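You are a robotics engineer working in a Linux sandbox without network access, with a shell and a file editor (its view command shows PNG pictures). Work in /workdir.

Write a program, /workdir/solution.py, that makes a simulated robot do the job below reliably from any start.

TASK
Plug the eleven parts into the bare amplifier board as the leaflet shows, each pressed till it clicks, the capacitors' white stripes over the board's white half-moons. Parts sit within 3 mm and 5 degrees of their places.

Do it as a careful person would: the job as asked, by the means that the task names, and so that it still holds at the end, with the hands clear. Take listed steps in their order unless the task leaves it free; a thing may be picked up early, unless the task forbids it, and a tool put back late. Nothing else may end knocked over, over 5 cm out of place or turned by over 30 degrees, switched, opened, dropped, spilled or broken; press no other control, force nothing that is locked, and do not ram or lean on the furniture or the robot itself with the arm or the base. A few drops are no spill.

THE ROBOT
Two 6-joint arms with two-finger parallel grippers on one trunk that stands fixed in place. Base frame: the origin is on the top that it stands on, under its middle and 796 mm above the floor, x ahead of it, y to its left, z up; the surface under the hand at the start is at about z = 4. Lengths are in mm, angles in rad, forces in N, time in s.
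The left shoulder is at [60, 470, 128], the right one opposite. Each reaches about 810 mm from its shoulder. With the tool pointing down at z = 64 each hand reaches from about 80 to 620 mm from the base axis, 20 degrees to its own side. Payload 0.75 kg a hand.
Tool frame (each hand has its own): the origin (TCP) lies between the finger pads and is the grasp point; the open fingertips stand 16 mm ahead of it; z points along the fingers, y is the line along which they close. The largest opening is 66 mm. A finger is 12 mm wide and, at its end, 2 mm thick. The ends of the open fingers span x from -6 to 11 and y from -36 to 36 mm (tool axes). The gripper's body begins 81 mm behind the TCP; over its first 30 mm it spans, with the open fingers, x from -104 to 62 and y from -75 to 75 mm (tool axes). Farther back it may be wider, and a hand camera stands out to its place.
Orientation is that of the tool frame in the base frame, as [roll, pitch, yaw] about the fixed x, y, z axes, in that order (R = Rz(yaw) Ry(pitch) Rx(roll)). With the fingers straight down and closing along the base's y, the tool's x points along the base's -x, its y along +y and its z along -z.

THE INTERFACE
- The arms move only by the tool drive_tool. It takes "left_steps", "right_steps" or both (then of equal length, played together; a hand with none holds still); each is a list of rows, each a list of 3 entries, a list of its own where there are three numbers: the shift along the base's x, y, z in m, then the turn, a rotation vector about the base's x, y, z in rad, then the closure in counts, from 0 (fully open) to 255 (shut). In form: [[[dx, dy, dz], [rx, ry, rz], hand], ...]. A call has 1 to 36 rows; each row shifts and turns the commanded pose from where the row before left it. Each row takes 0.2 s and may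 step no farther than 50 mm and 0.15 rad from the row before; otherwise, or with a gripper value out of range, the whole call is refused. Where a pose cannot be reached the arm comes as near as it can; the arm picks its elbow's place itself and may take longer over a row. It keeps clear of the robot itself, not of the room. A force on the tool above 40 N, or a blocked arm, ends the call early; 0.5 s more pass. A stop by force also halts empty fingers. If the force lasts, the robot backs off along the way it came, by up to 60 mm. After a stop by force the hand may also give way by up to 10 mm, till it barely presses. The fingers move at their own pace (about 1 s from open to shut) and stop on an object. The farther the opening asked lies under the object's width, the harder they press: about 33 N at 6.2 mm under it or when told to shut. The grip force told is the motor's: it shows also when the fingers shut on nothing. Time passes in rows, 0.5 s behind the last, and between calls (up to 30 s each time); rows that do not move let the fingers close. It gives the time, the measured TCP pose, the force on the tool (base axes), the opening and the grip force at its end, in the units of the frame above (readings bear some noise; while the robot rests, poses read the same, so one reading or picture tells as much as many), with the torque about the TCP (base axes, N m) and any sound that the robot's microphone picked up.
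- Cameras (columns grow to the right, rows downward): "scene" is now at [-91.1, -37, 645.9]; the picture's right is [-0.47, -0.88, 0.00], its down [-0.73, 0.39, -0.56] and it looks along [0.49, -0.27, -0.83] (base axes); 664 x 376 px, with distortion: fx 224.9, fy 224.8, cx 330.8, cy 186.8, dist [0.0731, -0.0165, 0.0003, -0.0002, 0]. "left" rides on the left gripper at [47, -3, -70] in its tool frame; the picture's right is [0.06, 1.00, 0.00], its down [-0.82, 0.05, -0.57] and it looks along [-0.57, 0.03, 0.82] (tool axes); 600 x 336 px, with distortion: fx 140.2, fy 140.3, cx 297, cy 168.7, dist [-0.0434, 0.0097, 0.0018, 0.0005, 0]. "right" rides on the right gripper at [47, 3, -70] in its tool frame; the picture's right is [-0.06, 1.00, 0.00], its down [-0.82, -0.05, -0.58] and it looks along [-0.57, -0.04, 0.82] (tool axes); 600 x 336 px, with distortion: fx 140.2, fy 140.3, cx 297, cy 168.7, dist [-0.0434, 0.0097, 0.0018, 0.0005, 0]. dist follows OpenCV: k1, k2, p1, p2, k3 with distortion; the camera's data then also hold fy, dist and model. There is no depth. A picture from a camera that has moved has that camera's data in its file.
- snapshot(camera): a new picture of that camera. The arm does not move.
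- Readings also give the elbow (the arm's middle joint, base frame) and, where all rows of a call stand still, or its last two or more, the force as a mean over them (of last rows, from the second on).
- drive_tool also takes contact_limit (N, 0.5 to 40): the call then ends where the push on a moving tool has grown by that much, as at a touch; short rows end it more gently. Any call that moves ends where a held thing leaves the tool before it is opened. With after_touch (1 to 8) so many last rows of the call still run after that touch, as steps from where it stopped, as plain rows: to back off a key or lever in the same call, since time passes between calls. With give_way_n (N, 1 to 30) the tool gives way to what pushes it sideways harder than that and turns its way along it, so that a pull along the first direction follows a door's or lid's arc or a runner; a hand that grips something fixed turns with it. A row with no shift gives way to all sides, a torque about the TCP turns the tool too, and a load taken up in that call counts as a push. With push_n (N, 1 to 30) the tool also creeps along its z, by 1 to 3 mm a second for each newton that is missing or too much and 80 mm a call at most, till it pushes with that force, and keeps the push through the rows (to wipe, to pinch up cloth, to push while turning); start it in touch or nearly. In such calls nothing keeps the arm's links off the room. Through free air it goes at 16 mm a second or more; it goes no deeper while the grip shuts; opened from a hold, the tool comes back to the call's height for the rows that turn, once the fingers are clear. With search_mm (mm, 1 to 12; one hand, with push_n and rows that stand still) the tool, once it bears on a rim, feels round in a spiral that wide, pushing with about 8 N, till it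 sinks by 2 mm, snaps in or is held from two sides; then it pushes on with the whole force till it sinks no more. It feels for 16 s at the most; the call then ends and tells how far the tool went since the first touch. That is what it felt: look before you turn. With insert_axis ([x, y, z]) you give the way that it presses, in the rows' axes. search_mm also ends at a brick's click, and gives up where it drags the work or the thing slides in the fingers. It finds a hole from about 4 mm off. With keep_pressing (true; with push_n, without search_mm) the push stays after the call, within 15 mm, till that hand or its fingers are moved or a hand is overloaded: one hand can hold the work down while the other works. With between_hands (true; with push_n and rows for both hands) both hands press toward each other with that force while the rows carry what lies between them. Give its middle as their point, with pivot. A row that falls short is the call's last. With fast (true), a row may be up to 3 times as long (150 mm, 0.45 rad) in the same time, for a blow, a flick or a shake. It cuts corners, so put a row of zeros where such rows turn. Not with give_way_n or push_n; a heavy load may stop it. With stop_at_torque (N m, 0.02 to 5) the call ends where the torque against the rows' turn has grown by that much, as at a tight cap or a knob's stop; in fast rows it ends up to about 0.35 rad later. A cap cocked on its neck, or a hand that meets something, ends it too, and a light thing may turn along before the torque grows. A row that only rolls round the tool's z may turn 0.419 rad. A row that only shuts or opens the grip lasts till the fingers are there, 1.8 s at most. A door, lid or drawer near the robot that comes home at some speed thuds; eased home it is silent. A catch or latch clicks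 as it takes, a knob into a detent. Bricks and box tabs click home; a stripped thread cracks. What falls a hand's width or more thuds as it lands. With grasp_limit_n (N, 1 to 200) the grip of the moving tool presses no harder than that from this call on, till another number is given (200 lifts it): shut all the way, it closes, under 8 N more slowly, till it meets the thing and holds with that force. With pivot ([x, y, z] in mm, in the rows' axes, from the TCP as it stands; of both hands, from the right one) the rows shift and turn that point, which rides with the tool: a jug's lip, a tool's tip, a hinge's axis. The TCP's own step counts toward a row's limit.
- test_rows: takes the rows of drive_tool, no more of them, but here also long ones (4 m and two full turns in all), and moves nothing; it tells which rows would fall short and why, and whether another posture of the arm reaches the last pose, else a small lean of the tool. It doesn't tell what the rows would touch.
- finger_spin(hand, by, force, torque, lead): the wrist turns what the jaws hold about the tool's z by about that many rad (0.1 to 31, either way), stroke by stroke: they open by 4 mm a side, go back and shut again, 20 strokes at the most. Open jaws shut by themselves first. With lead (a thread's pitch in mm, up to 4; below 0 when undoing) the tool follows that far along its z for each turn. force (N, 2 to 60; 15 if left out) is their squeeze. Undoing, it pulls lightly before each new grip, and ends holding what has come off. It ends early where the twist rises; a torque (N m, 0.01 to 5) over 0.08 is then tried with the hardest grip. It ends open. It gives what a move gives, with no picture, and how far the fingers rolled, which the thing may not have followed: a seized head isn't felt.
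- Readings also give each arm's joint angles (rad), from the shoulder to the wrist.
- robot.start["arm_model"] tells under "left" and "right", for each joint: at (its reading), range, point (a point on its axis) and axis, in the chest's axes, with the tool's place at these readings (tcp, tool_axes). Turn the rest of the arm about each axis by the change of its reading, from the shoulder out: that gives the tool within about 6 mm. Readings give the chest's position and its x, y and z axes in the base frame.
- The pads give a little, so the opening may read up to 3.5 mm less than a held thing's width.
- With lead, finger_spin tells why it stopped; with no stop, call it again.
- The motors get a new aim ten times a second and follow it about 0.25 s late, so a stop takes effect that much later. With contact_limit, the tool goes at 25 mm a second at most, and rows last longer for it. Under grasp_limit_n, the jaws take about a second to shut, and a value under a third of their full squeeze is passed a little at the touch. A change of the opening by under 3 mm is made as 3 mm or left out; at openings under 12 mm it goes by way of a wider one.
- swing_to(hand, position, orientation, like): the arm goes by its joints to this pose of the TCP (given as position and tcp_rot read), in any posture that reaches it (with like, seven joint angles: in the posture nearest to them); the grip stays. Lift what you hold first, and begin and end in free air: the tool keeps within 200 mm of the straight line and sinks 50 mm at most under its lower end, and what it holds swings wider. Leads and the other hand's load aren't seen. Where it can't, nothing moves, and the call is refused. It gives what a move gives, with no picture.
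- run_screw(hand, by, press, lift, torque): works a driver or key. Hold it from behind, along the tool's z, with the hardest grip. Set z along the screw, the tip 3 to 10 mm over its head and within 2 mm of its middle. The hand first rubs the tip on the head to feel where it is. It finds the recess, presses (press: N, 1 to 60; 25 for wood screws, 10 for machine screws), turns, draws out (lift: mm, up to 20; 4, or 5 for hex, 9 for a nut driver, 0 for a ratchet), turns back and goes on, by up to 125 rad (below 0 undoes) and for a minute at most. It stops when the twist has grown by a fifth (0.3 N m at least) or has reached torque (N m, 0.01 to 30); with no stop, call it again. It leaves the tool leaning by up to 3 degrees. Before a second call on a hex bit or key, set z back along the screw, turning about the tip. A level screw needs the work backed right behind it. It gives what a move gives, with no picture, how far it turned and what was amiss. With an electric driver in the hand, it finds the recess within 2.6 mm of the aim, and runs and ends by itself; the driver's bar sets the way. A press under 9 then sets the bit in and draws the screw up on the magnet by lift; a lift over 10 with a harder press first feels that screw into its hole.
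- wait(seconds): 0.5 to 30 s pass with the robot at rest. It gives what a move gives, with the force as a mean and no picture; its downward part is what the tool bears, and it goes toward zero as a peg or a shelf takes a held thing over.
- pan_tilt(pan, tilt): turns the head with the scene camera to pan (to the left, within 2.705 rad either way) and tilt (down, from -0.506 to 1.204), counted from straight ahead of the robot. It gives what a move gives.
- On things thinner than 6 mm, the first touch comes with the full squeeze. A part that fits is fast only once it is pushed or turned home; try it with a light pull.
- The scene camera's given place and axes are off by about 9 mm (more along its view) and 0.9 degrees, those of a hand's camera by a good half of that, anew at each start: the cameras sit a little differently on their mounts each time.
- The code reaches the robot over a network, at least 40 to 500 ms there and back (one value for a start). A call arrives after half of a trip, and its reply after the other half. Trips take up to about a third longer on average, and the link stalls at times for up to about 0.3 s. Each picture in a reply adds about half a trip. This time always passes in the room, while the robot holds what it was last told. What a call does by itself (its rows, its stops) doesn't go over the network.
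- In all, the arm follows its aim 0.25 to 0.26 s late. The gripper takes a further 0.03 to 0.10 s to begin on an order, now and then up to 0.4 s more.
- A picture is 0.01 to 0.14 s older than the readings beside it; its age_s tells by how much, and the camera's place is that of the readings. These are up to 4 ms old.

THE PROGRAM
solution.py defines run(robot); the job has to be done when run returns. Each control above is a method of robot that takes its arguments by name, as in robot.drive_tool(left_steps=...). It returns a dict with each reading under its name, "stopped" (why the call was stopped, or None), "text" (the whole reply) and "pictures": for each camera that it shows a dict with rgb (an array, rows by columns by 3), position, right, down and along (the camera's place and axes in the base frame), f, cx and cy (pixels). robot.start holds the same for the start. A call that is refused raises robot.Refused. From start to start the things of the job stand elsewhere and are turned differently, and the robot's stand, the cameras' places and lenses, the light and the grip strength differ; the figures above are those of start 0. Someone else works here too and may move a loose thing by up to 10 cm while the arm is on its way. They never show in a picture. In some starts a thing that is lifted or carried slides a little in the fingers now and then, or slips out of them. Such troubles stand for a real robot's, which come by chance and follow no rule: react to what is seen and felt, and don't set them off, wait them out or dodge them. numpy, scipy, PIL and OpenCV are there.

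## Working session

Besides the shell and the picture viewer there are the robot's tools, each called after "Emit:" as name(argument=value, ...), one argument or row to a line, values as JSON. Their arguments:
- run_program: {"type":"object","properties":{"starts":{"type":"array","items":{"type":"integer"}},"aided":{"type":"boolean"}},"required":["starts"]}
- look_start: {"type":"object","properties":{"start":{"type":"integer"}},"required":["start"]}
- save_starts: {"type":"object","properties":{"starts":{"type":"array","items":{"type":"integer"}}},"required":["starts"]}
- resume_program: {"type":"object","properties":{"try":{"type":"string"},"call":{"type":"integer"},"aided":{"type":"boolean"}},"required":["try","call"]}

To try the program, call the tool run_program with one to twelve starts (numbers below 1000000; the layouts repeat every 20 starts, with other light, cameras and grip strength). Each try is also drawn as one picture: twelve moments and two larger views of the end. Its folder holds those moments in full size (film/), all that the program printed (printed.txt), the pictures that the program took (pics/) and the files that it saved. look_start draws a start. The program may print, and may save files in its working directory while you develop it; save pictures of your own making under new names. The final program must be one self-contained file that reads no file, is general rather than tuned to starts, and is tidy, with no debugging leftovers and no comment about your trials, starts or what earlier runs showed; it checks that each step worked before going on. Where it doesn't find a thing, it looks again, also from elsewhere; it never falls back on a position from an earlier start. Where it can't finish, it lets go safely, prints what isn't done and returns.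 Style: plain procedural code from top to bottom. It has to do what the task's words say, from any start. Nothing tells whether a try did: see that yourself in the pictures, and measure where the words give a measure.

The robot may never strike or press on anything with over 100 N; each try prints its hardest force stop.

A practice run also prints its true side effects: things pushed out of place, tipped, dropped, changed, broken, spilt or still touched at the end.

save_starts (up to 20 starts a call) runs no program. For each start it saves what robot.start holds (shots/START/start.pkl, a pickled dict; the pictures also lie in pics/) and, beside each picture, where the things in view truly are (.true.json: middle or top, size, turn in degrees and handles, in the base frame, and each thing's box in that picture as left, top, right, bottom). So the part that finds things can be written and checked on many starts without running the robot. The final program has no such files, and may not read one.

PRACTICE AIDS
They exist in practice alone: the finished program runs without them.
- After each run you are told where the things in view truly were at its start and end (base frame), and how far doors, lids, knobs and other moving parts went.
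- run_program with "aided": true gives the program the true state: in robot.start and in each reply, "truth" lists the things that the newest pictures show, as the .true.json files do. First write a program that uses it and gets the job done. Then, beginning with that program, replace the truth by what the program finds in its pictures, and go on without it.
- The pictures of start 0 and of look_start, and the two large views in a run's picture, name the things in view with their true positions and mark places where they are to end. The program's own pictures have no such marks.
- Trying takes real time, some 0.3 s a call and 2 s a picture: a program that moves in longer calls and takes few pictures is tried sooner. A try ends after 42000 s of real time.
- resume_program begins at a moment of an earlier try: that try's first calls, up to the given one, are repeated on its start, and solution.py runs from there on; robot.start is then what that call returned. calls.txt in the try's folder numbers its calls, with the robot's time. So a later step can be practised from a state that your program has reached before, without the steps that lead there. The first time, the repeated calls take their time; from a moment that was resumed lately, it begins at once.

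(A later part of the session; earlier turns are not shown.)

```bash
cd /workdir && cat src/50_find.py
```

```text
# ---------------------------------------------------------------- finding the stands and the parts

# In the bench's frame, which is where the board lies at first.
TABLE_TOP = -25.6
MAT_TOP = -21.6
MAT_FRONT = -72.0
STAND_TOP = -9.2


def fixtures():
    return [{'shape': HOLDER, 'pose': WORLD['board']}] + WORLD['stands']


def resting_parts(but=None):
    return [part for part in WORLD['parts'] if part['pose'] is not None and part is not but]


def middle_of(part):
    return apply(part['pose'], part['shape']['middle'])


def lies_on(fixture, points):
    return np.all(abs(apply(inverse(fixture['pose']), points)[..., :2]) < fixture['shape']['hull'].max(0)[:2], -1)


def floor_under(points):
    """The height of the table, the mat, the stands or the board under points."""
    level = WORLD['bench'][2, 3] + np.where(apply(inverse(WORLD['bench']), points)[..., 0] > MAT_FRONT, MAT_TOP, TABLE_TOP)
    for fixture in fixtures():
        level = np.where(lies_on(fixture, points), fixture['pose'][2, 3], level)
    return level


def parts_mask(view):
    """The pixels that the known parts cover."""
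    mask = np.zeros(view['free'].shape, bool)
    for part in WORLD['parts']:
        placed = view['tool'] @ part['in hand'] if part is ARM[view['hand']]['held'] else part['pose']
        if placed is not None:
            mask |= cover(view, apply(placed, part['shape']['hull']))
    return grown(mask, 3)


def layers(views, points, images):
    """The images' values at a grid of points, for each view that looks down on them; NaN where it does not."""
    stack = []
    for view, image in zip(views, images):
        values, shown = sample(view, points, image)
        sight = points - view['camera'][:3, 3]
        distance = np.linalg.norm(sight, axis=-1)
        shown &= (-sight[..., 2] > 0.5 * distance) & (distance < 380) & (sight @ view['camera'][:3, 2] > 0)
        values[~shown] = np.nan
        stack.append(values)
    return np.array(stack)


def typical(stack, share=0.5):
    """The value that this share of the views stays under; zero where there is none."""
    ranks = np.round(np.maximum(np.isfinite(stack).sum(0) - 1, 0) * share).astype(int)
    return np.nan_to_num(np.take_along_axis(np.sort(stack, 0), ranks[None], 0)[0])


def mosaic(views, points):
    return typical(layers(views, points, [view['rgb'] / view['white'] for view in views]))


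def patches(views, point, radius, count, others):
    """Patches from the views that show a point best, from as different sides as may be."""
    offers = []
    for view in views:
        column, row = np.round(project(view, point)).astype(int)
        sight = view['camera'][:3, 3] - point
        distance = np.linalg.norm(sight)
        if 0 <= row < view['free'].shape[0] and 0 <= column < view['free'].shape[1] and view['free'][row, column] \
                and sight[2] > 0.4 * distance:
            offers.append([distance, sight / distance, view])
    pieces = []
    while offers and len(pieces) < count:
        _, direction, view = offers.pop(int(np.argmin([offer[0] for offer in offers])))
        piece = patch(view, point, radius, others)
        if piece is not None and piece['shown'].mean() > 0.5:
            pieces.append(piece)
            for offer in offers:
                offer[0] *= 1 + 0.5 * np.exp(-np.sum((offer[1] - direction) ** 2) / 0.15)
    return pieces


def find_stand(views, colour, guess, reach):
    """The pose of a stand near a guess, or None."""
    seen = mosaic(views, plane(guess, np.arange(-reach - 70, reach + 71, 2), np.arange(-reach - 90, reach + 91, 2)))
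    best = 0.3, None
    for angle in range(-20, 21, 2):
        x, y, _ = abs(plane(turn('z', -angle), np.arange(-70, 71, 2), np.arange(-90, 91, 2))).transpose(2, 0, 1)
        top = np.array(MATERIALS[colour][0]) * np.clip(abs(x - SLOTS[1]) / 4, 0.4, 0.9)[..., None]
        model = np.where(((x < STAND_SIZE[0]) & (y < STAND_SIZE[1]))[..., None], top, (0.68, 0.66, 0.62))
        weights = ((x < STAND_SIZE[0] + 6) & (y < STAND_SIZE[1] + 8)).astype(np.float32)
        scores = cv2.matchTemplate(seen, model.astype(np.float32), cv2.TM_CCOEFF_NORMED, mask=weights)
        _, score, _, (column, row) = cv2.minMaxLoc(np.nan_to_num(scores, posinf=0))
        if score > best[0]:
            best = score, guess @ shift(2 * row - reach, 2 * column - reach) @ turn('z', angle)
    if best[1] is None:
        return None
    pieces = patches(views, best[1][:3, 3], 100, 4, fixtures()[:1])
    return match(pieces, STANDS[colour], best[1], (4, 4, 0.1, 1e-4, 1e-4, 0.05), (2, 1, 0.5, 0, 0))[0]


def unlikeness(colours, material):
    """The squared distance of colours from a material's, in units of what is usual."""
    base, dimmest, brightest = MATERIALS[material]
    base = np.float32(base)
    lit = np.clip(colours @ base / (base @ base), dimmest, brightest)
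    return ((colours - lit[..., None] * base) ** 2).sum(-1) / (0.05 + 0.1 * lit * base.max()) ** 2


def likeness(view, material):
    """How much each pixel looks like a material. The cooler's metal is known by the ripple of its fins."""
    colours = view['rgb'] / view['white']
    if material != 'metal':
        return np.exp(-unlikeness(colours, material))
    grey = colours.max(2)
    ripple = cv2.morphologyEx(grey, cv2.MORPH_CLOSE, np.ones((3, 3), np.uint8)) - grey
    return cv2.blur(np.minimum(ripple * 10, 1), (3, 3)) * (grey - colours.min(2) < 0.15)


def peaks(votes, least):
    """The local maxima of a map, best first."""
    found = np.argwhere((votes == cv2.dilate(votes, np.ones((9, 9), np.uint8))) & (votes > least))
    return sorted(map(tuple, found), key=lambda peak: -votes[peak])


def coloured_spots(views, form):
    """The spots on the bench that look most like a kind of part."""
    points = plane(WORLD['bench'], np.arange(-220, 92, 2.0), np.arange(-340, 341, 2.0))
    points[..., 2] = floor_under(points)
    images = [likeness(view, form['key']) * ~parts_mask(view) for view in views]
    votes = np.max([typical(layers(views, points + (0, 0, height), images), 0.5) for height in (6, 13)], 0)
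    votes = cv2.GaussianBlur(votes, (0, 0), form['size'].mean() / 5)
    xx, yy, xy = (cv2.Sobel(votes, -1, dx, dy) for dx, dy in ((2, 0), (0, 2), (1, 1)))
    roundness = (-(xx + yy) - np.hypot(xx - yy, 2 * xy)) * form['size'].mean() ** 2 / 100
    return [points[peak] for peak in peaks(roundness, 0.03)]


def blocked_spots(views):
    """The spots where something stands over a slot."""
    spots = []
    for stand, x in itertools.product(WORLD['stands'], SLOTS):
        points = plane(stand['pose'], x + np.array([-5, 0, 5]), np.arange(-68, 69, 2.0))
        levels = layers(views, points, [view['rgb'].max(2) for view in views])
        depths = typical(1 - levels[:, 1] / np.maximum(levels[:, [0, 2]].min(1), 1), 0.8)
        hidden = cv2.GaussianBlur(1 - depths[None] / np.percentile(depths, 80), (0, 0), 3)
        spots += [points[1, peak[1]] for peak in peaks(hidden, 0.4)]
    return spots


def lying_attitudes(form):
    """The ways in which a part can lie on a flat top."""
    rolls = (0, 90) if len(form['turns']) > 1 else (0, 90, 180, 270)
    return [turn('y', 90) @ turn('z', roll) for roll in rolls] + [turn('y', 180)]


def laid(form, attitude_, point):
    """The pose of a part that rests in an attitude with its middle over a point."""
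    placed = shift(*point) @ attitude_ @ shift(*-form['middle'])
    return shift(z=floor_under(np.array(point, float)) - apply(placed, form['body'])[:, 2].min()) @ placed


def upright(placed):
    return placed[2, 2] > 0.95


def spreads_at(form, placed):
    """How far a resting part may be from its expected pose."""
    if upright(placed):
        return 3, 5, 0.15, 0.003, 0.003, 0.002 if form['kind'] == 'choke' else 0.1
    return 6, 6, 2, 0.1, 0.1, 0.3


def sweep(pieces, form, placed, shifts):
    """The best of these shifts of a placed shape, by how its colours stand out in the patches, and that score."""
    names = ['none'] + [solid['material'] for solid in form['solids'] for _ in solid['faces']]
    total, middle = 0, apply(placed, form['middle'])
    for piece in pieces:
        if 'gains' not in piece:
            size = len(piece['shown']) // 3 * 2 + 1
            plain = cv2.medianBlur(np.clip(piece['colours'] * 180, 0, 255).astype(np.uint8), size) / np.float32(180)
            oddness = np.log1p(((piece['colours'] - plain) ** 2).sum(2) / 0.12**2)
            usable = piece['shown'] & (piece['others'][::2, ::2] < 1 / np.linalg.norm(middle - piece['camera'][:3, 3]))
            piece['gains'] = {name: (np.minimum(oddness, 2) - np.log1p(unlikeness(piece['colours'], name)) * 1.3) * usable
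                              for name in set(names[1:])}
        labels = cast(piece, form, placed)[1][::2, ::2]
        scores = sum(cv2.filter2D(gains, -1, (np.array(names) == name)[labels].astype(np.float32),
                                  borderType=cv2.BORDER_CONSTANT) for name, gains in piece['gains'].items())
        local = apply(inverse(piece['camera']), np.r_[[middle], middle + shifts])
        flat = local[:, 1::-1] / local[:, 2:] / piece['pitch']
        total += map_coordinates(scores, (flat[1:] - flat[0]).T + len(scores) // 2, order=1) / max((labels > 0).sum(), 1)
    return shift(*shifts[np.argmax(total)]) @ placed, total.max() / len(pieces)


def guesses(views, form, point, others, reach=18):
    """The rough poses that a part near a point may have, each with its score, best first."""
    point = np.r_[point[:2], floor_under(point)]
    pieces = patches(views, point + (0, 0, 9), np.linalg.norm(form['size']) / 2 + reach, 3, others)
    if not pieces:
        return []
    steps = np.arange(-reach, reach + 1, 1.5)
    spots = point + corners(steps, steps, [0])
    spots[:, 2] = floor_under(spots)
    found = [sweep(pieces, form, laid(form, turn('z', yaw) @ attitude_, point), spots - point)
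             for attitude_ in lying_attitudes(form) for yaw in range(0, 360, 20)]
    for stand, x, angle in itertools.product(WORLD['stands'], SLOTS, (0,) if len(form['turns']) > 1 else (0, 180)):
        local = apply(inverse(stand['pose']), point)
        if abs(local[0] - x) < reach and abs(local[1]) < STAND_SIZE[1] + 10:
            placed, score = sweep(pieces, form, stand['pose'] @ shift(x, local[1]) @ turn('z', angle),
                                  corners(np.arange(-7.5, 8, 1.5), steps, [0]) @ stand['pose'][:3, :3].T)
            found.append((placed, score + 0.1))
    return sorted(found, key=lambda entry: -entry[1])


def recognise(views, form, rough, others):
    """Fits a part from rough poses. Gives each fit with its verdict, best first."""
    middle = apply(rough[0], form['middle'])
    pieces = patches(views, middle, np.linalg.norm(form['size']) / 2 + 8, 5, others)
    tries = [(guess, guess, None) for guess in rough]
    for count, blurs in ((20, (1, 0.5)), (7, (0.5, 0, 0, 0))):
        tries = [(guess, *match(pieces, form, guess, spreads_at(form, guess), blurs, placed))
                 for guess, placed, _ in tries[:count]]
        tries.sort(key=lambda entry: -entry[2][0] * (1.05 if upright(entry[0]) else 1))
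    return [entry[1:] for entry in tries]


def merit(form, placed, verdict):
    """How convincing a fit is; a true one comes to about one or more."""
    x, y, _ = apply(inverse(WORLD['bench']) @ placed, form['middle'])
    gain, misfit = verdict[:2] / max(verdict[2], 100)
    unusual = (x < -230 or x > 82 or abs(y) > 280) * (1.5 if form['key'] in ('black', 'metal') else 0.4)
    return (gain - max(0, misfit - 0.6) - unusual) / (1.0 if form['kind'] == 'cooler' else 2.3)


def difference(form, first, second):
    """How far apart two poses of a part are, in mm and in rad, allowing for its symmetry."""
    distance = np.linalg.norm(apply(first, form['middle']) - apply(second, form['middle']))
    return distance, min(np.linalg.norm(twist(inverse(first) @ second @ turn('z', angle))[3:]) for angle in form['turns'])


def adopt(part, fits):
    """Takes the best fit as a part's pose, and notes whether the other ways round fit clearly worse."""
    form, (placed, verdict) = part['shape'], fits[0]
    rivals = [other[0] for rival, other in fits if difference(form, placed, rival)[1] > 0.6
              and upright(rival) >= upright(placed)]
    part.update(pose=placed, merit=merit(form, placed, verdict), sure=max(rivals, default=0) < 0.97 * verdict[0])


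def search(views):
    """Finds, in these pictures, the parts whose place is not known."""
    for part in WORLD['parts']:
        if part['pose'] is not None:
            continue
        form, others = part['shape'], fixtures() + resting_parts()
        spots = coloured_spots(views, form)[:14 if form['key'] == 'black' else 4]
        spots = (blocked_spots(views) if form['key'] in ('black', 'metal') else []) + spots
        taken = [middle_of(other) for other in resting_parts()]
        best = 0.75, None
        for spot in spots:
            if any(np.hypot(*(spot - place)[:2]) < 11 for place in taken):
                continue
            rough = guesses(views, form, spot, others)
            if not rough or rough[0][1] < 0.1:
                continue
            fits = recognise(views, form, [placed for placed, _ in rough], others)
            middle = apply(fits[0][0], form['middle'])
            if all(np.hypot(*(middle - place)[:2]) > 11 for place in taken) and merit(form, *fits[0]) > best[0]:
                best = merit(form, *fits[0]), fits
                if best[0] > 1.12:
                    break
        if best[1] is not None:
            adopt(part, best[1])


# ---------------------------------------------------------------- what else is on the bench

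LEAFLET_FOOT = 82.0
LEAFLET_LEAN = 20.0


def find_leaflet(views):
    """The frame of the leaflet's foot: that of the leaning plane on which the pictures agree best."""
    greys = [view['rgb'].mean(2).astype(np.float32) for view in views]
    best = 0.3, WORLD['bench'] @ shift(LEAFLET_FOOT - 10, 0, MAT_TOP)
    for offset, yaw in itertools.product(range(-24, 25, 2), range(-4, 5, 2)):
        foot = WORLD['bench'] @ shift(LEAFLET_FOOT + offset, 70, MAT_TOP) @ turn('z', yaw)
        stack = layers(views, plane(foot @ turn('y', LEAFLET_LEAN - 90), np.arange(8, 130, 3), np.arange(-190, 190, 3)), greys)
        details = np.array([layer - cv2.GaussianBlur(layer, (7, 7), 2.5) for layer in stack])
        known = np.isfinite(details)
        details = np.where(known, details, 0)
        agreement = (details.sum(0) ** 2 - (details**2).sum(0)).sum() / ((known.sum(0) - 1) * (details**2).sum(0) + 1e-9).sum()
        if agreement > best[0]:
            best = agreement, foot
    return best[1]


def map_points():
    return plane(shift(*MAP_ORIGIN), np.arange(MAP_SHAPE[0]) * CELL, np.arange(MAP_SHAPE[1]) * CELL)


def bench_map(views):
    """The heights of the bench and of what lies about on it. Without pictures, all of it counts as crowded."""
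    points = map_points()
    heights = points[..., 2] = floor_under(points)
    x, y, _ = np.moveaxis(apply(inverse(WORLD['bench']), points), -1, 0)
    clutter = np.full(MAP_SHAPE, 55.0)
    if views:
        views = [dict(view, free=view['free'] & ~parts_mask(view)) for view in views]
        seen = mosaic(views, points + (0, 0, 3))
        odd = (np.ptp(seen, axis=2) > 0.17) | (seen.max(2) < 0.4)
        odd &= ~grown(heights > WORLD['bench'][2, 3] + MAT_TOP + 1, 6)
        for part in resting_parts():
            odd &= np.hypot(*np.moveaxis(points - middle_of(part), -1, 0)[:2]) > np.linalg.norm(part['shape']['size']) / 2
        thin, wide = (grown(~grown(~odd, pixels), pixels + spare) for pixels, spare in ((1, 1), (7, 6)))
        _, labels, boxes, _ = cv2.connectedComponentsWithStats(thin.astype(np.uint8))
        thin &= (boxes[:, 2:4].max(1) * CELL > 27)[labels]
        clutter = np.where(wide | (x > 90) | (abs(y) > 345), 55, np.where(thin, np.where(abs(y) > 290, 45, 16), 0))
    slope = apply(inverse(WORLD['leaflet']), points)[..., 0] / np.tan(np.radians(LEAFLET_LEAN))
    return np.maximum(np.maximum(heights, clutter), np.minimum(slope + 4, 300) * (abs(y - 70) < 240)).astype(np.float32)


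def height_map(but=None):
    """The heights of the bench, the stands, the board and the parts at rest."""
    heights = WORLD['heights'].copy()
    for thing in fixtures() + resting_parts(but):
        raise_map(heights, apply(thing['pose'], thing['shape']['hull']))
    return heights


# ---------------------------------------------------------------- looking round

# Where each hand looks, in the bench's frame, and its yaw and pitch.
SURVEY = {'right': ((-100, -60, 30, -10), (-110, -220, -30, 0), (-20, -150, 0, -25), (10, -240, -80, 0), (0, -170, 70, -20)),
          'left': ((-120, 120, -60, -15), (-130, 230, 10, 10), (-80, 170, 60, -10), (-20, 250, 0, -20),
                   (-10, 130, -20, -25), (30, 130, -80, -20), (40, 210, -90, 0), (-70, 200, -130, 0))}


def call_up(hand):
    """Makes room for a hand by parking the other one."""
    other = HANDS[1 - HANDS.index(hand)]
    if tool_pose(other)[1, 3] * SIDE[other] < 330 or tool_pose(other)[2, 3] < 200:
        park(other)


def survey(hand, twisted=0.0):
    """Takes pictures all over a hand's half of the bench, with the hand turned by so many degrees more."""
    call_up(hand)
    views = []
    for x, y, yaw, pitch in SURVEY[hand]:
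        goal = standpoint(hand, apply(WORLD['bench'], (x, y, STAND_TOP)), attitude(yaw + twisted, pitch), 150, 22)
        if goal is not None and travel(hand, goal):
            views.append(look(hand))
    return views


def nearer_hand(point):
    return 'left' if point[1] > max(WORLD['bench'][1, 3] + 100, -70) else 'right'


def look_from(hand, point, direction):
    """Takes a close picture of a point from about this direction, or gives None."""
    options = list(itertools.product(range(-180, 180, 30), (-35, -15, 5, 30), (12, 30), (110, 125, 145, 175, 220)))
    goals = np.array([aimed(hand, point, distance, attitude(yaw, pitch), drop) for yaw, pitch, drop, distance in options])
    joints = joints_for(hand, goals)
    distances = np.array(options)[:, 3]
    sights = ((goals @ ARM[hand]['eye'])[:, :3, 3] - point) / distances[:, None]
    costs = np.linalg.norm(sights - direction / np.linalg.norm(direction), axis=1) + distances / 150 \
        + 0.05 * abs(joints - ARM[hand]['joints']).max(1)
    good = reachable(joints, 0.08) & (headroom(widened(height_map(), 10), goals, hand_points(hand)) > 16)
    call_up(hand)
    for index in [index for index in np.argsort(costs) if good[index]][:4]:
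        if travel(hand, goals[index]):
            return look(hand)
    return None


def inspect(part):
    """Looks at a part from close by till it is plain how it rests. Where it is not there, its pose becomes None."""
    form, views, point = part['shape'], [], middle_of(part)
    hand = nearer_hand(point)
    telling = part['pose'][:3, 0 if abs(part['pose'][2, 2]) > 0.7 else 2] * (1, 1, 0)
    aside = np.cross(telling, (0, 0, 1))
    for direction in (telling, -telling, aside, -aside):
        view = look_from(hand, point, direction + (0, 0, 1.3))
        views += [view] if view else []
        if len(views) < 2:
            continue
        others = fixtures() + resting_parts(part)
        rough = [placed for placed, _ in guesses(views, form, point, others, 12)]
        if rough:
            adopt(part, recognise(views, form, rough, others))
            if part['sure'] and part['merit'] > 1:
                break
    part['inspected'] = True
    if len(views) >= 2 and part['merit'] < 0.75:
        part['pose'], WORLD['stale'] = None, True


def refit(part, views, slack=0.05):
    """Corrects a resting part's pose from pictures; gives False where they show that it is not there."""
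    form, placed = part['shape'], part['pose'].copy()
    pieces = patches(views, middle_of(part), np.linalg.norm(form['size']) / 2 + 8, 3, fixtures() + resting_parts(part))
    if upright(placed):
        placed[2, 3] = floor_under(placed[:3, 3])
    spreads = spreads_at(form, placed) if upright(placed) else (3, 3, 0.3, 0.02, 0.02, 0.08)
    fitted, verdict = match(pieces, form, placed, spreads, (2, 1, 0.5, 0, 0), slack=slack)
    if merit(form, fitted, verdict) < 0.55:
        return not pieces
    part['pose'] = fitted
    return True


def move_fixture(old, new, parts):
    for part in parts:
        part['pose'] = new @ inverse(old) @ part['pose']
    return new


def track_board(view, reach):
    """Corrects the pose of the board, and of the parts in it, from a picture; tells whether it was seen."""
    found = board_in_view(view, reach)
    if found is None:
        return False
    whiten = np.linalg.cholesky(np.linalg.inv(found[1] + np.diag([0.05] * 3 + [0.0005] * 3) ** 2)).T
    level = shift(z=WORLD['bench'][2, 3] - WORLD['board'][2, 3]) @ WORLD['board']

    def board(unknowns):
        return level @ pose(unknowns[:3] * (reach, reach, 0.7), unknowns[3:] * (0.002, 0.002, reach / 200))

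    def residuals(unknowns):
        return np.r_[whiten @ twist(inverse(board(unknowns) @ found[0]) @ view['camera']), unknowns]

    values = fit(residuals, np.zeros(6), 6) * (1, 1, 1, 0, 0, 1)
    inside = [part for part in resting_parts() if part['site'] is not None]
    WORLD['board'] = move_fixture(WORLD['board'], board(values), inside)
    return True


def locate_board(hand):
    """Looks for the board from well above. Gives the picture in which it was found, or None."""
    call_up(hand)
    for angles in CALIBRATION_ATTITUDES[hand][:4]:
        goal = standpoint(hand, WORLD['board'][:3, 3], attitude(*angles), 190, 28, 45)
        if goal is not None and travel(hand, goal):
            view = look(hand)
            if track_board(view, 110):
                return view
    return None


def track_stand(stand, view, point):
    """Corrects a stand's pose across its slots from their dark lines; tells whether the picture agrees with it."""
    xs, ys = np.arange(-60, 60.1, 0.25), np.arange(-69, 70, 3.0)
    points = plane(stand['pose'], xs, ys)
    colours, shown = sample(dict(view, free=view['free'] & ~parts_mask(view)), points)
    grey = colours.mean(2)
    dark = np.minimum(2.5 * (1 - grey / (cv2.morphologyEx(grey, cv2.MORPH_CLOSE, np.ones((33, 1))) + 1)), 1)
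    profile = np.r_[[-0.5] * 16, [1] * 17, [-0.5] * 16][:, None] / 17
    weights = cv2.erode(shown.astype(np.float32), np.ones((33, 1))) / (1 + np.sum((points - point) ** 2, -1) / 30**2)
    lines = cv2.filter2D(dark, -1, profile) * weights
    pivot = apply(inverse(stand['pose']), point)[1]
    moves = corners(np.arange(-20, 20.1, 0.25), np.arange(-0.1, 0.101, 0.005), [0])
    rows = [(slot + moves[:, :1] - moves[:, 1:2] * (ys - pivot) - xs[0]) * 4 for slot in SLOTS]
    scores, counts = (sum(map_coordinates(layer, [row, 0 * row + np.arange(len(ys))], order=1).sum(1) for row in rows)
                      for layer in (lines, weights))
    best = np.argmax(scores / (counts + 2) - 3 * moves[:, 1] ** 2)
    if scores[best] > 0.3 * counts[best] and counts[best] > 3:
        across, yaw, _ = moves[best]
        riders = [part for part in resting_parts() if abs(across) > 3 and lies_on(stand, middle_of(part))]
        stand['pose'] = move_fixture(stand['pose'], stand['pose'] @ pose((across, pivot, 0), (0, 0, yaw)) @ shift(y=-pivot), riders)
        return True
    return np.median(counts) < 4


def take_stock(views):
    """Finds the leaflet, the stands and the loose parts in pictures of the whole bench."""
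    WORLD['leaflet'] = find_leaflet(views)
    WORLD['stands'] = []
    for colour, y in (('pink', 200), ('white', -200)):
        placed = find_stand(views, colour, WORLD['bench'] @ shift(0, y, STAND_TOP), 120)
        if placed is not None:
            WORLD['stands'].append({'shape': STANDS[colour], 'pose': placed})
    for part in resting_parts():
        if part['site'] is None and not refit(part, views, 0.6):
            part['pose'] = None
    search(views)
    WORLD['heights'] = bench_map(views)


def look_round():
    """Goes over the whole bench again, from other sides each time."""
    WORLD['heights'] = bench_map([])
    WORLD['rounds'] += 1
    views = []
    for hand in ('right', 'left'):
        views += filter(None, [locate_board(hand)])
        views += survey(hand, (0, 25, -25)[WORLD['rounds'] % 3])
    if views:
        take_stock(views)
    WORLD['stale'] = False
```

```bash
cd /workdir && cat src/65_handle.py src/70_main.py devlog.py
```

```text
# ---------------------------------------------------------------- taking parts

def holding(hand):
    return ARM[hand]['held'] is not None


def roomy_opening(part, tool, width):
    """The widest opening, up to well over a part's width, that leaves the fingers clear at a pose."""
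    heights = widened(height_map(part), 3)
    return width + next((room for room in (16, 11) if headroom(heights, tool, finger_points(width + room)) > 1), GRIP_ROOM)


def clamped(form, in_hand):
    """Where the fingers have a part once they have shut on it."""
    if abs(in_hand[1, 2]) > 0.7:
        ends = apply(in_hand, form['hull'])[:, 1]
        return shift(y=-(ends.min() + ends.max()) / 2) @ in_hand
    across = in_hand[1, :3] * (1, 1, 0)
    if not form['round']:
        across *= abs(across) == abs(across).max()
    square = pose(turn=np.cross(in_hand[:3, :3] @ across / np.linalg.norm(across), (0, 1, 0)))
    in_hand = shift(*CONTACT) @ square @ shift(*-CONTACT) @ in_hand
    in_hand[1, 3] = 0
    return in_hand


def measure_grip(hand, view):
    """Corrects the held part's pose in the fingers from a picture.

    One picture tells depth and lean poorly, so these stay as they were where the part last rested, unless it has plainly slid.
    """
    part = ARM[hand]['held']
    form, frame = part['shape'], turn('y', np.degrees(np.arctan2(part['plumb'][0], part['plumb'][2])))
    prior = inverse(frame) @ clamped(form, part['in hand'])
    close = dict(view, camera=inverse(frame) @ ARM[hand]['eye'])
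    pieces = [patch(close, apply(prior, form['middle']), np.linalg.norm(form['size']) / 2 + 14, shade=0.35)]
    rolling = np.r_[0, 0, 0, abs(prior[:3, 2]) * 0.1 * (form['kind'] in STRIPED and not part['straight'])]
    pivot = apply(inverse(frame), CONTACT)

    def best_fit(xs, zs, leans, spreads):
        starts = [pose(pivot + (x, 0, z), (0, lean, 0)) @ shift(*-pivot) @ prior for x, z, lean in corners(xs, zs, leans)]
        starts.sort(key=lambda start: compare(pieces[0], form, start, 0.7)[0] @ (-1, 1, 0))
        fits = [match(pieces, form, prior, rolling + spreads, (1, 0.5, 0.5, 0, 0), start, 0.2) for start in starts[:2]]
        return max(fits, key=lambda entry: entry[1] @ (1, -1, 0))

    firm, verdict = best_fit((-4, -2, 0, 2, 4), [0], [0], (2, 0.2, 0.02, 0.002, 0.001, 0.002))
    slid, better = best_fit(range(-9, 10, 3), (-9, -4.5, 0, 4.5), (-0.25, 0, 0.25), (5, 0.2, 5, 0.01, 0.2, 0.01))
    distance, angle = difference(form, firm, slid)
    plain = (distance > 2.5 or angle > 0.12) and (better - verdict) @ (1, -1, 0) > 0.25 * verdict[2]
    part['in hand'] = frame @ (slid if plain else firm)


def settle(hand, goal, height, depth=0.0):
    """Lowers the tool to a pose, again with a corrected aim while it misses; tells whether it got near.

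    With a depth it aims so far under the pose, to set something down.
    """
    correction, part = np.zeros(3), ARM[hand]['held']
    for gain in (0.7, 0.5, 0.4, 0.3):
        if lower(hand, shift(*correction) @ goal, height, depth)['stopped'] or ARM[hand]['held'] is not part:
            return False
        miss = apply(tool_pose(hand), CONTACT) - apply(goal, CONTACT)
        if np.hypot(*miss[:2]) < 1.2 and (depth or abs(miss[2]) < 1.5):
            break
        correction -= gain * np.clip(miss, -3, 3) * (1, 1, not depth)
    return np.linalg.norm(miss) < 3 + depth


def approach(part, hand, goal):
    """Brings the open fingers round a part, by way of two looks at it; tells whether they got there."""
    form, fingers = part['shape'], finger_points(ARM[hand]['opening'])
    clear = max(apply(part['pose'], form['hull'])[:, 2].max() - apply(goal, fingers)[:, 2].min(),
                -headroom(widened(height_map(), 3), goal, fingers))
    if not travel(hand, over(hand, goal, clear + 20)):
        return False
    for height in (clear + 6, None):
        before = part['pose'] @ shift(*form['middle'])
        if not refit(part, [look(hand)]):
            return False
        yaw = twist(part['pose'] @ inverse(before))[5]
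        goal = pose(middle_of(part), (0, 0, yaw)) @ shift(*-before[:3, 3]) @ goal
        if height is not None:
            follow(hand, line(hand, shift(z=height) @ goal), 12)
    return settle(hand, goal, clear + 1)


def pick(part, hand, grasp, width):
    """Takes a part by a grasp and lifts it; tells whether the hand holds it."""
    form = part['shape']
    call_up(hand)
    set_opening(hand, roomy_opening(part, part['pose'] @ grasp, width))
    if approach(part, hand, part['pose'] @ grasp):
        placed, stands = part['pose'], [stand for stand in WORLD['stands'] if lies_on(stand, middle_of(part))]
        part['straight'] = part['straight'] and upright(placed) and len(stands) > 0
        if part['straight'] and form['round']:
            placed = placed @ turn('z', (heading(inverse(placed) @ stands[0]['pose']) + 90) % 180 - 90)
        set_opening(hand, 0)
        if abs(ARM[hand]['opening'] + PAD_GIVE - width) < (3.5 if abs(grasp[2, 1]) > 0.7 else 1.7):
            part.update({'in hand': clamped(form, inverse(tool_pose(hand)) @ placed), 'plumb': tool_pose(hand)[2, :3],
                         'pose': None, 'site': None, 'failed': [], 'inspected': False})
            ARM[hand]['held'] = part
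            rise(hand)
            return holding(hand)
        set_opening(hand, max(width, ARM[hand]['opening']) + GRIP_ROOM)
    part['failed'].append((hand, grasp))
    part['sure'] = False
    rise(hand)
    return False


# ---------------------------------------------------------------- placing parts

PRESS_FORCES = (16, 21, 26, 30, 33)
POKES = 14


def let_go(hand):
    """Opens the fingers without a load on them, and lifts the hand clear."""
    part = ARM[hand]['held']
    bear(hand, CONTACT, 0)
    part['pose'], ARM[hand]['held'] = tool_pose(hand) @ part['in hand'], None
    width = ARM[hand]['opening'] + PAD_GIVE
    set_opening(hand, min(roomy_opening(part, tool_pose(hand), width), width + 11))
    rise(hand)


def set_aside(hand):
    """Lays the held part on a free spot of the table, whichever way it is held."""
    part = ARM[hand]['held']
    for spot in sorted(table_spots(widened(height_map(), 12)), key=lambda spot: -spot[1] * SIDE[hand]):
        goal = shift(*spot) @ DOWN
        goal[2, 3] += spot[2] - apply(goal, hand_points(hand))[:, 2].min()
        if holding(hand) and travel(hand, over(hand, goal, 20)):
            lower(hand, goal, 3, 4)
            break
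    if holding(hand):
        let_go(hand)
    part.update(sure=False, straight=False)


def tool_at(hand, place):
    return place_pose(place) @ inverse(ARM[hand]['held']['in hand'])


def sight(hand, place, reach):
    """Measures the grip and the place in a new picture; tells whether the place was found."""
    view = look(hand)
    measure_grip(hand, view)
    if place['kind'] == 'board':
        return track_board(view, reach)
    return place['kind'] == 'table' or track_stand(place['stand'], view, place_pose(place)[:3, 3])


def hover(hand, place):
    return travel(hand, over(hand, tool_at(hand, place), 30)) and holding(hand)


def poke(hand, place, offset):
    """Sets the held part's pins down at an offset (x, y and yaw) from a place. Gives the offset at which they came down."""
    part = ARM[hand]['held']
    aim = place_pose(place) @ pose((*offset[:2], PIN_LENGTH), (0, 0, offset[2]))
    lower(hand, aim @ inverse(part['in hand']), 2.5, 7)
    landed = inverse(place_pose(place)) @ tool_pose(hand) @ part['in hand']
    return np.r_[apply(landed, (0, 0, -PIN_LENGTH))[:2], np.radians(heading(landed))]


def chances(form, place, misses, softness):
    """How likely the pins are to go in where they miss their place by so much in x, y and yaw."""
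    across = abs(misses[..., 0]) + abs(misses[..., 2]) * form['tips'][1, 1]
    distance = np.hypot(across, misses[..., 1]) if place['kind'] == 'board' else across - 0.4
    return 0.45 - 0.45 * np.tanh((distance - 0.9) / softness)


def touch_off(hand, place):
    """Sets the pins down beside their place, which tells how far they stand out of the hand. Gives the miss, or None."""
    part, heights = ARM[hand]['held'], widened(height_map(), 1.5)
    points = np.r_[finger_points(ARM[hand]['opening']), apply(part['in hand'], part['shape']['body'])]
    reach = 3.5 if place['kind'] == 'board' else 5.5
    aside = max((reach, -reach), key=lambda x: headroom(heights, place_pose(place) @ shift(x) @ inverse(part['in hand']), points))
    miss = poke(hand, place, (aside, 0, 0)) - (aside, 0, 0)
    tool = tool_pose(hand)
    excess = (tool @ part['in hand'])[2, 3] - PIN_LENGTH - place_pose(place)[2, 3]
    if not (holding(hand) and -5.5 < excess < 12):
        return None
    part.update({'in hand': inverse(tool) @ shift(z=-excess) @ tool @ part['in hand'], 'plumb': tool[2, :3]})
    return miss


def feel_in(hand, place):
    """Pokes the held part's pins at their holes or slot till they sink in; tells whether they did.

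    Each poke goes where the holes most likely are, given the spots at which the pins have met the rim.
    """
    form = ARM[hand]['held']['shape']
    miss = touch_off(hand, place)
    if miss is None:
        return False
    pins = apply(ARM[hand]['held']['in hand'], (0, 0, -PIN_LENGTH))
    rims, correction = [apply(tool_pose(hand), pins)[2]], -0.5 * miss
    sight(hand, place, 3)
    spots = np.random.default_rng(0).standard_t(3, (1500, 3)) * (0.5, 0.5, 0.04 if form['round'] else 0.01)
    weights = np.ones(len(spots))
    for _ in range(POKES):
        target = spots[np.argmax(chances(form, place, spots[:300, None] - spots, 0.7) @ weights)]
        landed = poke(hand, place, target + correction)
        level = apply(tool_pose(hand), pins)[2]
        if not holding(hand) or level < np.median(rims) - 2:
            return holding(hand)
        rims.append(level)
        weights *= 1 - chances(form, place, landed - spots, 0.3)
        correction += (target - landed) * max(1 / (len(rims) + 1), 0.2)
    return False


def press(hand, point, snaps):
    """Pushes down harder and harder; tells whether more than so many clicks have been heard."""
    for force in PRESS_FORCES:
        if WORLD['snaps'] > snaps or bear(hand, point, force)['stopped']:
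            break
    return WORLD['snaps'] > snaps


def put(hand, place):
    """Brings the held part to a place and lets go of it there; tells whether that was done."""
    part, snaps, pops = ARM[hand]['held'], WORLD['snaps'], WORLD['pops']
    if not hover(hand, place):
        return False
    if not sight(hand, place, 12) and not (place['kind'] == 'board' and locate_board(hand) and holding(hand) and hover(hand, place)):
        WORLD['stale'] = True
        return False
    standing = place['kind'] in ('board', 'slot')
    if not (feel_in(hand, place) if standing else settle(hand, tool_at(hand, place), 3, 4)):
        rise(hand)
        return False
    if place['kind'] == 'board':
        press(hand, part['in hand'][:3, 3], snaps)
    elif standing:
        bear(hand, part['in hand'][:3, 3], 6)
    if not holding(hand):
        rise(hand)
        return False
    let_go(hand)
    part.update(site=place.get('site'), fast=WORLD['snaps'] - snaps > WORLD['pops'] - pops, sure=standing)
    if place['kind'] == 'board':
        part['pose'] = place_pose(place)
    elif standing:
        part['sure'] = refit(part, [look(hand)])
    return True


def press_on_top(part):
    """Presses a part that stands in its holes with the shut fingertips; tells whether it clicked.

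    Where the fingertips meet nothing, the part counts as lost.
    """
    hand, top, snaps = 'right', shift(z=part['shape']['size'][2]), WORLD['snaps']
    tools = np.array([attitude(yaw, pitch) @ shift(*-TIP) for yaw, pitch in itertools.product(range(-180, 180, 30), (0, -12, 12))])
    goals = part['pose'] @ top @ tools
    tool = tools[np.argmin(awkwardness(hand, goals) + crowding(goals, np.zeros(len(goals)), clearance_maps(part)) + 10 * goals[:, 2, 2])]
    call_up(hand)
    set_opening(hand, 0)
    if not travel(hand, over(hand, part['pose'] @ top @ tool, 25)):
        return False
    track_board(look(hand), 12)
    settle(hand, part['pose'] @ top @ shift(z=1) @ tool, 4, 7)
    if abs(apply(tool_pose(hand), TIP)[2] - (part['pose'] @ top)[2, 3] - 0.5) < 3.5:
        press(hand, TIP, snaps)
    else:
        part.update(pose=None, site=None, fast=False)
        WORLD['stale'] = True
    rise(hand)
    return WORLD['snaps'] > snaps


# ---------------------------------------------------------------- the job

# The parts that are easiest to make out come first, so that they are not taken for others.
KINDS = ('terminal', 'terminal', 'relay', 'relay', 'transformer', 'film capacitor', 'choke', 'blue capacitor',
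         'tall capacitor', 'tall capacitor', 'cooler')
TRIES = 12


def start_up(robot):
    """Parks both arms out of the scene camera's way."""
    WORLD.clear()
    WORLD.update(robot=robot, stands=[], snaps=0, pops=0, rounds=0, stale=False)
    WORLD['parts'] = [{'shape': SHAPES[kind], 'pose': None, 'site': None, 'fast': False, 'straight': True, 'inspected': False,
                       'failed': []} for kind in KINDS]
    for hand in HANDS:
        ARM[hand] = {'errors': np.zeros(len(ARM_ERRORS)), 'eye': CAMERA_MOUNTS[hand], 'tint': np.ones(3, np.float32),
                     'closure': 0, 'held': None}
    for hand in HANDS:
        swing(hand, parking_pose(hand))


def explore():
    """Calibrates the arms and finds everything on the bench; tells whether that worked."""
    rough = WORLD['board'] = WORLD['bench'] = find_board()
    if rough is None:
        return False
    sightings, views = [], []
    for hand in ('right', 'left'):
        WORLD['leaflet'] = WORLD['bench'] @ shift(LEAFLET_FOOT - 10, 0, MAT_TOP)
        WORLD['heights'] = bench_map([])
        call_up(hand)
        taken = calibrate_hand(hand, sightings, rough)
        if taken is None:
            return False
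        taken += survey(hand)
        ARM[hand]['tint'] = tint(taken)
        views += taken
    take_stock([place_view(view) for view in views])
    return True


def choose(site):
    """The part to take for a site and the plan for it, or None. A part that lies on the board comes first."""
    loose = [part for part in WORLD['parts'] if part['shape']['kind'] == SITES[site][0] and not part['fast']]
    for part in loose:
        if part['pose'] is not None and not (part['sure'] and (upright(part['pose']) or part['inspected'])):
            inspect(part)
    choices = [(part, plan(part, site)) for part in loose if part['pose'] is not None]
    return min((choice for choice in choices if np.isfinite(choice[1]['cost'])), default=None,
               key=lambda choice: choice[1]['cost'] - 10 * lies_on(fixtures()[0], middle_of(choice[0])))


def deliver(hand, places):
    """Puts the held part down at the best place that will take it."""
    part = ARM[hand]['held']
    measure_grip(hand, look(hand))
    for _ in range(4):
        place = destination(hand, part, places)
        if place is None or put(hand, place) or not holding(hand):
            break
        for other in places:
            other['remaining'] += 0.6 * (np.linalg.norm(place_pose(other)[:3, 3] - place_pose(place)[:3, 3]) < 10)
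    if holding(hand):
        set_aside(hand)


def fill(site):
    """Plugs a part into a site; tells whether it clicked in."""
    searches = 0
    for _ in range(TRIES):
        if WORLD['stale']:
            look_round()
        choice = choose(site)
        if choice is None:
            searches += 1
            if searches > 3:
                break
            WORLD['stale'] = True
            continue
        part, way = choice
        if pick(part, way['hand'], way['grasp'], way['width']):
            deliver(way['hand'], way['places'])
            if part['site'] == site and not part['fast']:
                part['fast'] = press_on_top(part)
            if part['fast']:
                return True
    return False


def press_again():
    """Presses the plugged parts, the latest first, for as long as one that was heard to come out has not clicked again."""
    plugged = sorted((part for part in WORLD['parts'] if part['fast']), key=lambda part: -part['site'])
    for part in plugged:
        if WORLD['snaps'] - WORLD['pops'] < sum(other['fast'] for other in plugged):
            press_on_top(part)


def open_sites():
    return [site for site in range(len(SITES)) if not any(part['fast'] and part['site'] == site for part in WORLD['parts'])]


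def job(robot):
    start_up(robot)
    if not explore():
        print('Not done: the board was not found, no part is plugged in.')
        return
    for _ in range(2):
        for site in open_sites():
            fill(site)
            press_again()
    for hand in HANDS:
        park(hand)
    if open_sites():
        print('Not plugged in:', ', '.join(SITES[site][0] for site in open_sites()))


import pickle, time, traceback, sys as _sys
CAP = 1500
DEV = {'clock': 0, 'n': 0, 'depth': 0}
class Logged:
    def __init__(s,robot):
        s.r=robot; s.start=robot.start; s.Refused=robot.Refused; s.f=open('log.pkl','wb')
    def __getattr__(s,n):
        def call(**k):
            o=getattr(s.r,n)(**k); DEV['n']+=1; DEV['clock']=o.get('clock',DEV['clock']); DEV['last']=o
            pickle.dump((n,k,dict(o)),s.f); s.f.flush()
            h='left' if 'left_steps' in k else 'right'
            if DEV['clock']>CAP: raise KeyboardInterrupt
            if o.get('stopped') or o.get('heard'): note('   !!',h,o.get('heard'),str(o.get('stopped'))[:110],o.get('the %s tool went since the first touch'%h,''))
            elif 'search_mm' in k: note('   !! search ended',o.get('the %s tool went since the first touch'%h,''))
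            return o
        return call
def note(*a):
    with open('trace.txt','a') as f: print('%3d %6.1f'%(DEV['n'],DEV['clock']),' '*DEV['depth'],*a,file=f)
def brief(x):
    if isinstance(x,np.ndarray) and x.shape==(4,4): return 'T%s/%d/%d'%(x[:3,3].round(1),np.degrees(np.arccos(np.clip(x[2,2],-1,1))),heading(x))
    if isinstance(x,np.ndarray): return str(x.round(2)) if x.size<8 else 'arr'
    if isinstance(x,dict):
        if 'site' in x and 'shape' in x: return x['shape']['kind'][:5]+'@'+(brief(x['pose']) if x['pose'] is not None else 'None')+('' if x.get('sure') else '?')
        if 'remaining' in x: return x['kind']+brief(place_pose(x))
        if 'grasp' in x: return 'plan(%.2f %s w%.0f)'%(x['cost'],x['hand'],x['width'])
        if 'text' in x: return ''
        return 'view' if 'rgb' in x else 'dict'
    if isinstance(x,(list,tuple)): return '['+' '.join(brief(y) for y in x[:3])+']' if len(x)<4 else '[%d]'%len(x)
    if isinstance(x,(float,np.floating)): return '%.2f'%x
    return str(x)
def snap_state(tag):
    def slim(d): return {k:v for k,v in d.items() if k not in ('robot','rays','heights')}
    pickle.dump((tag,DEV['n'],{h:slim(ARM[h]) for h in HANDS},slim(WORLD),WORLD['heights'].astype(np.float16) if tag in('fill',) else None),DEV['states']); DEV['states'].flush()
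def wrap(name,pre=False,extra=None,state=False):
    f=globals()[name]
    def g(*a,**k):
        if state: snap_state(name)
        if pre: note('>',name,*map(brief,a))
        before=extra(None,*a) if extra else None
        DEV['depth']+=1
        try: r=f(*a,**k)
        finally: DEV['depth']-=1
        note('<' if pre else '-',name,*(map(brief,a) if not pre else ()),'=',brief(r),extra([before],*a) if extra else '')
        return r
    globals()[name]=g
def delta(a,b): t=twist(b@inverse(a)); return '%s %s'%((b[:3,3]-a[:3,3]).round(1),np.degrees(t[3:]).round(1))
def x_grip(b,h,*a):
    p=ARM[h]['held']
    return p['in hand'].copy() if b is None else delta(b[0],p['in hand'])+' op %.1f '%ARM[h]['opening']+DEV.get('verdict0','')+DEV.get('verdict','')
def x_refit(b,p,*a): return p['pose'].copy() if b is None else (delta(b[0],p['pose']) if p['pose'] is not None else '')+DEV.get('verdict','')
def x_board(b,*a): return WORLD['board'].copy() if b is None else delta(b[0],WORLD['board'])
def x_stand(b,s,*a): return s['pose'].copy() if b is None else delta(b[0],s['pose'])
def x_tool(b,h,point,*a):
    if b is None: return apply(tool_pose(h),point)
    return 'moved %s F %s'%((apply(tool_pose(h),point)-b[0]).round(1),DEV['last'][h+'_force'])
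def x_poke(b,h,place,off):
    if b is None: return ARM[h]['held']
    T=tool_pose(h); Pl=place_pose(place); tx=(inverse(Pl)@T)[:2,0]
    return 'z %.1f F %s toolx %s'%((T@b[0]['in hand'])[2,3]-Pl[2,3],DEV['last'][h+'_force'],tx.round(1))
_lower=lower
def lower(h,goal,height,depth):
    r=_lower(h,goal,height,depth)
    if depth!=7 or ARM[h]['held'] is None: note('  lower miss',(apply(tool_pose(h),CONTACT)-apply(goal,CONTACT)).round(1),DEV['last'][h+'_force'])
    return r
def x_open(b,h,*a): return '' if b is None else 'op %.1f'%ARM[h]['opening']
def x_part(b,p,*a): return '' if b is None else brief(p)+' merit %.2f'%p.get('merit',0)
def x_stock(b,*a): return '' if b is None else ''.join('\n           '+brief(p)+' %.2f'%p.get('merit',0) for p in WORLD['parts'] if not p['fast'])
_match=match
def match(*a,**k):
    r=_match(*a,**k); v=r[1]; DEV['verdict0']=DEV.get('verdict',''); DEV['verdict']=' g%.2f m%.2f n%d'%(v[0]/max(v[2],1),v[1]/max(v[2],1),v[2]); return r
_travel=travel
def travel(hand,goal,*a):
    r=_travel(hand,goal,*a)
    if not r: note('   travel failed',hand,brief(goal))
    return r
wrap('fill',True,state=True); wrap('pick',True,state=True); wrap('put',True,state=True); wrap('press_on_top',True); wrap('look_round',True,state=True); wrap('inspect',False,x_part,True); wrap('set_aside',True)
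wrap('measure_grip',extra=x_grip,state=True); wrap('refit',extra=x_refit,state=True); wrap('track_board',extra=x_board,state=True); wrap('track_stand',extra=x_stand,state=True)
wrap('bear',extra=x_tool); wrap('poke',extra=x_poke); wrap('plan'); wrap('take_stock',extra=x_stock,state=True); wrap('set_opening',extra=x_open); wrap('swing'); wrap('locate_board')
def run(robot):
    np.set_printoptions(precision=2,suppress=True,linewidth=200)
    DEV['states']=open('states.pkl','wb'); t=time.process_time()
    try: job(Logged(robot))
    except KeyboardInterrupt: print('cap')
    except Exception: note(traceback.format_exc()); print(traceback.format_exc()[-300:])
    note('cpu',time.process_time()-t); print('fast',sum(p['fast'] for p in WORLD['parts']),int(DEV['clock']))
```

```bash
cd /workdir && cat build.sh && ./build.sh && python -c "import solution" && ls runs
```

```text
#!/bin/bash
# usage: build.sh [extra files]  (dev build)
cd /workdir; cat src/[0-8]*.py devlog.py "$@" > solution.py; python -m pyflakes solution.py 2>/dev/null; python -c "import solution"; cat src/[0-8]*.py > plain.py
002_start1
003_start12
004_start12
005_start11
005_start32
005_start4
006_start12
006_start2
006_start3
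007_start12
008_start22
008_start24
008_start28
008_start31
008_start40
008_start43
009_start12
009_start22
010_start12
010_start22
```

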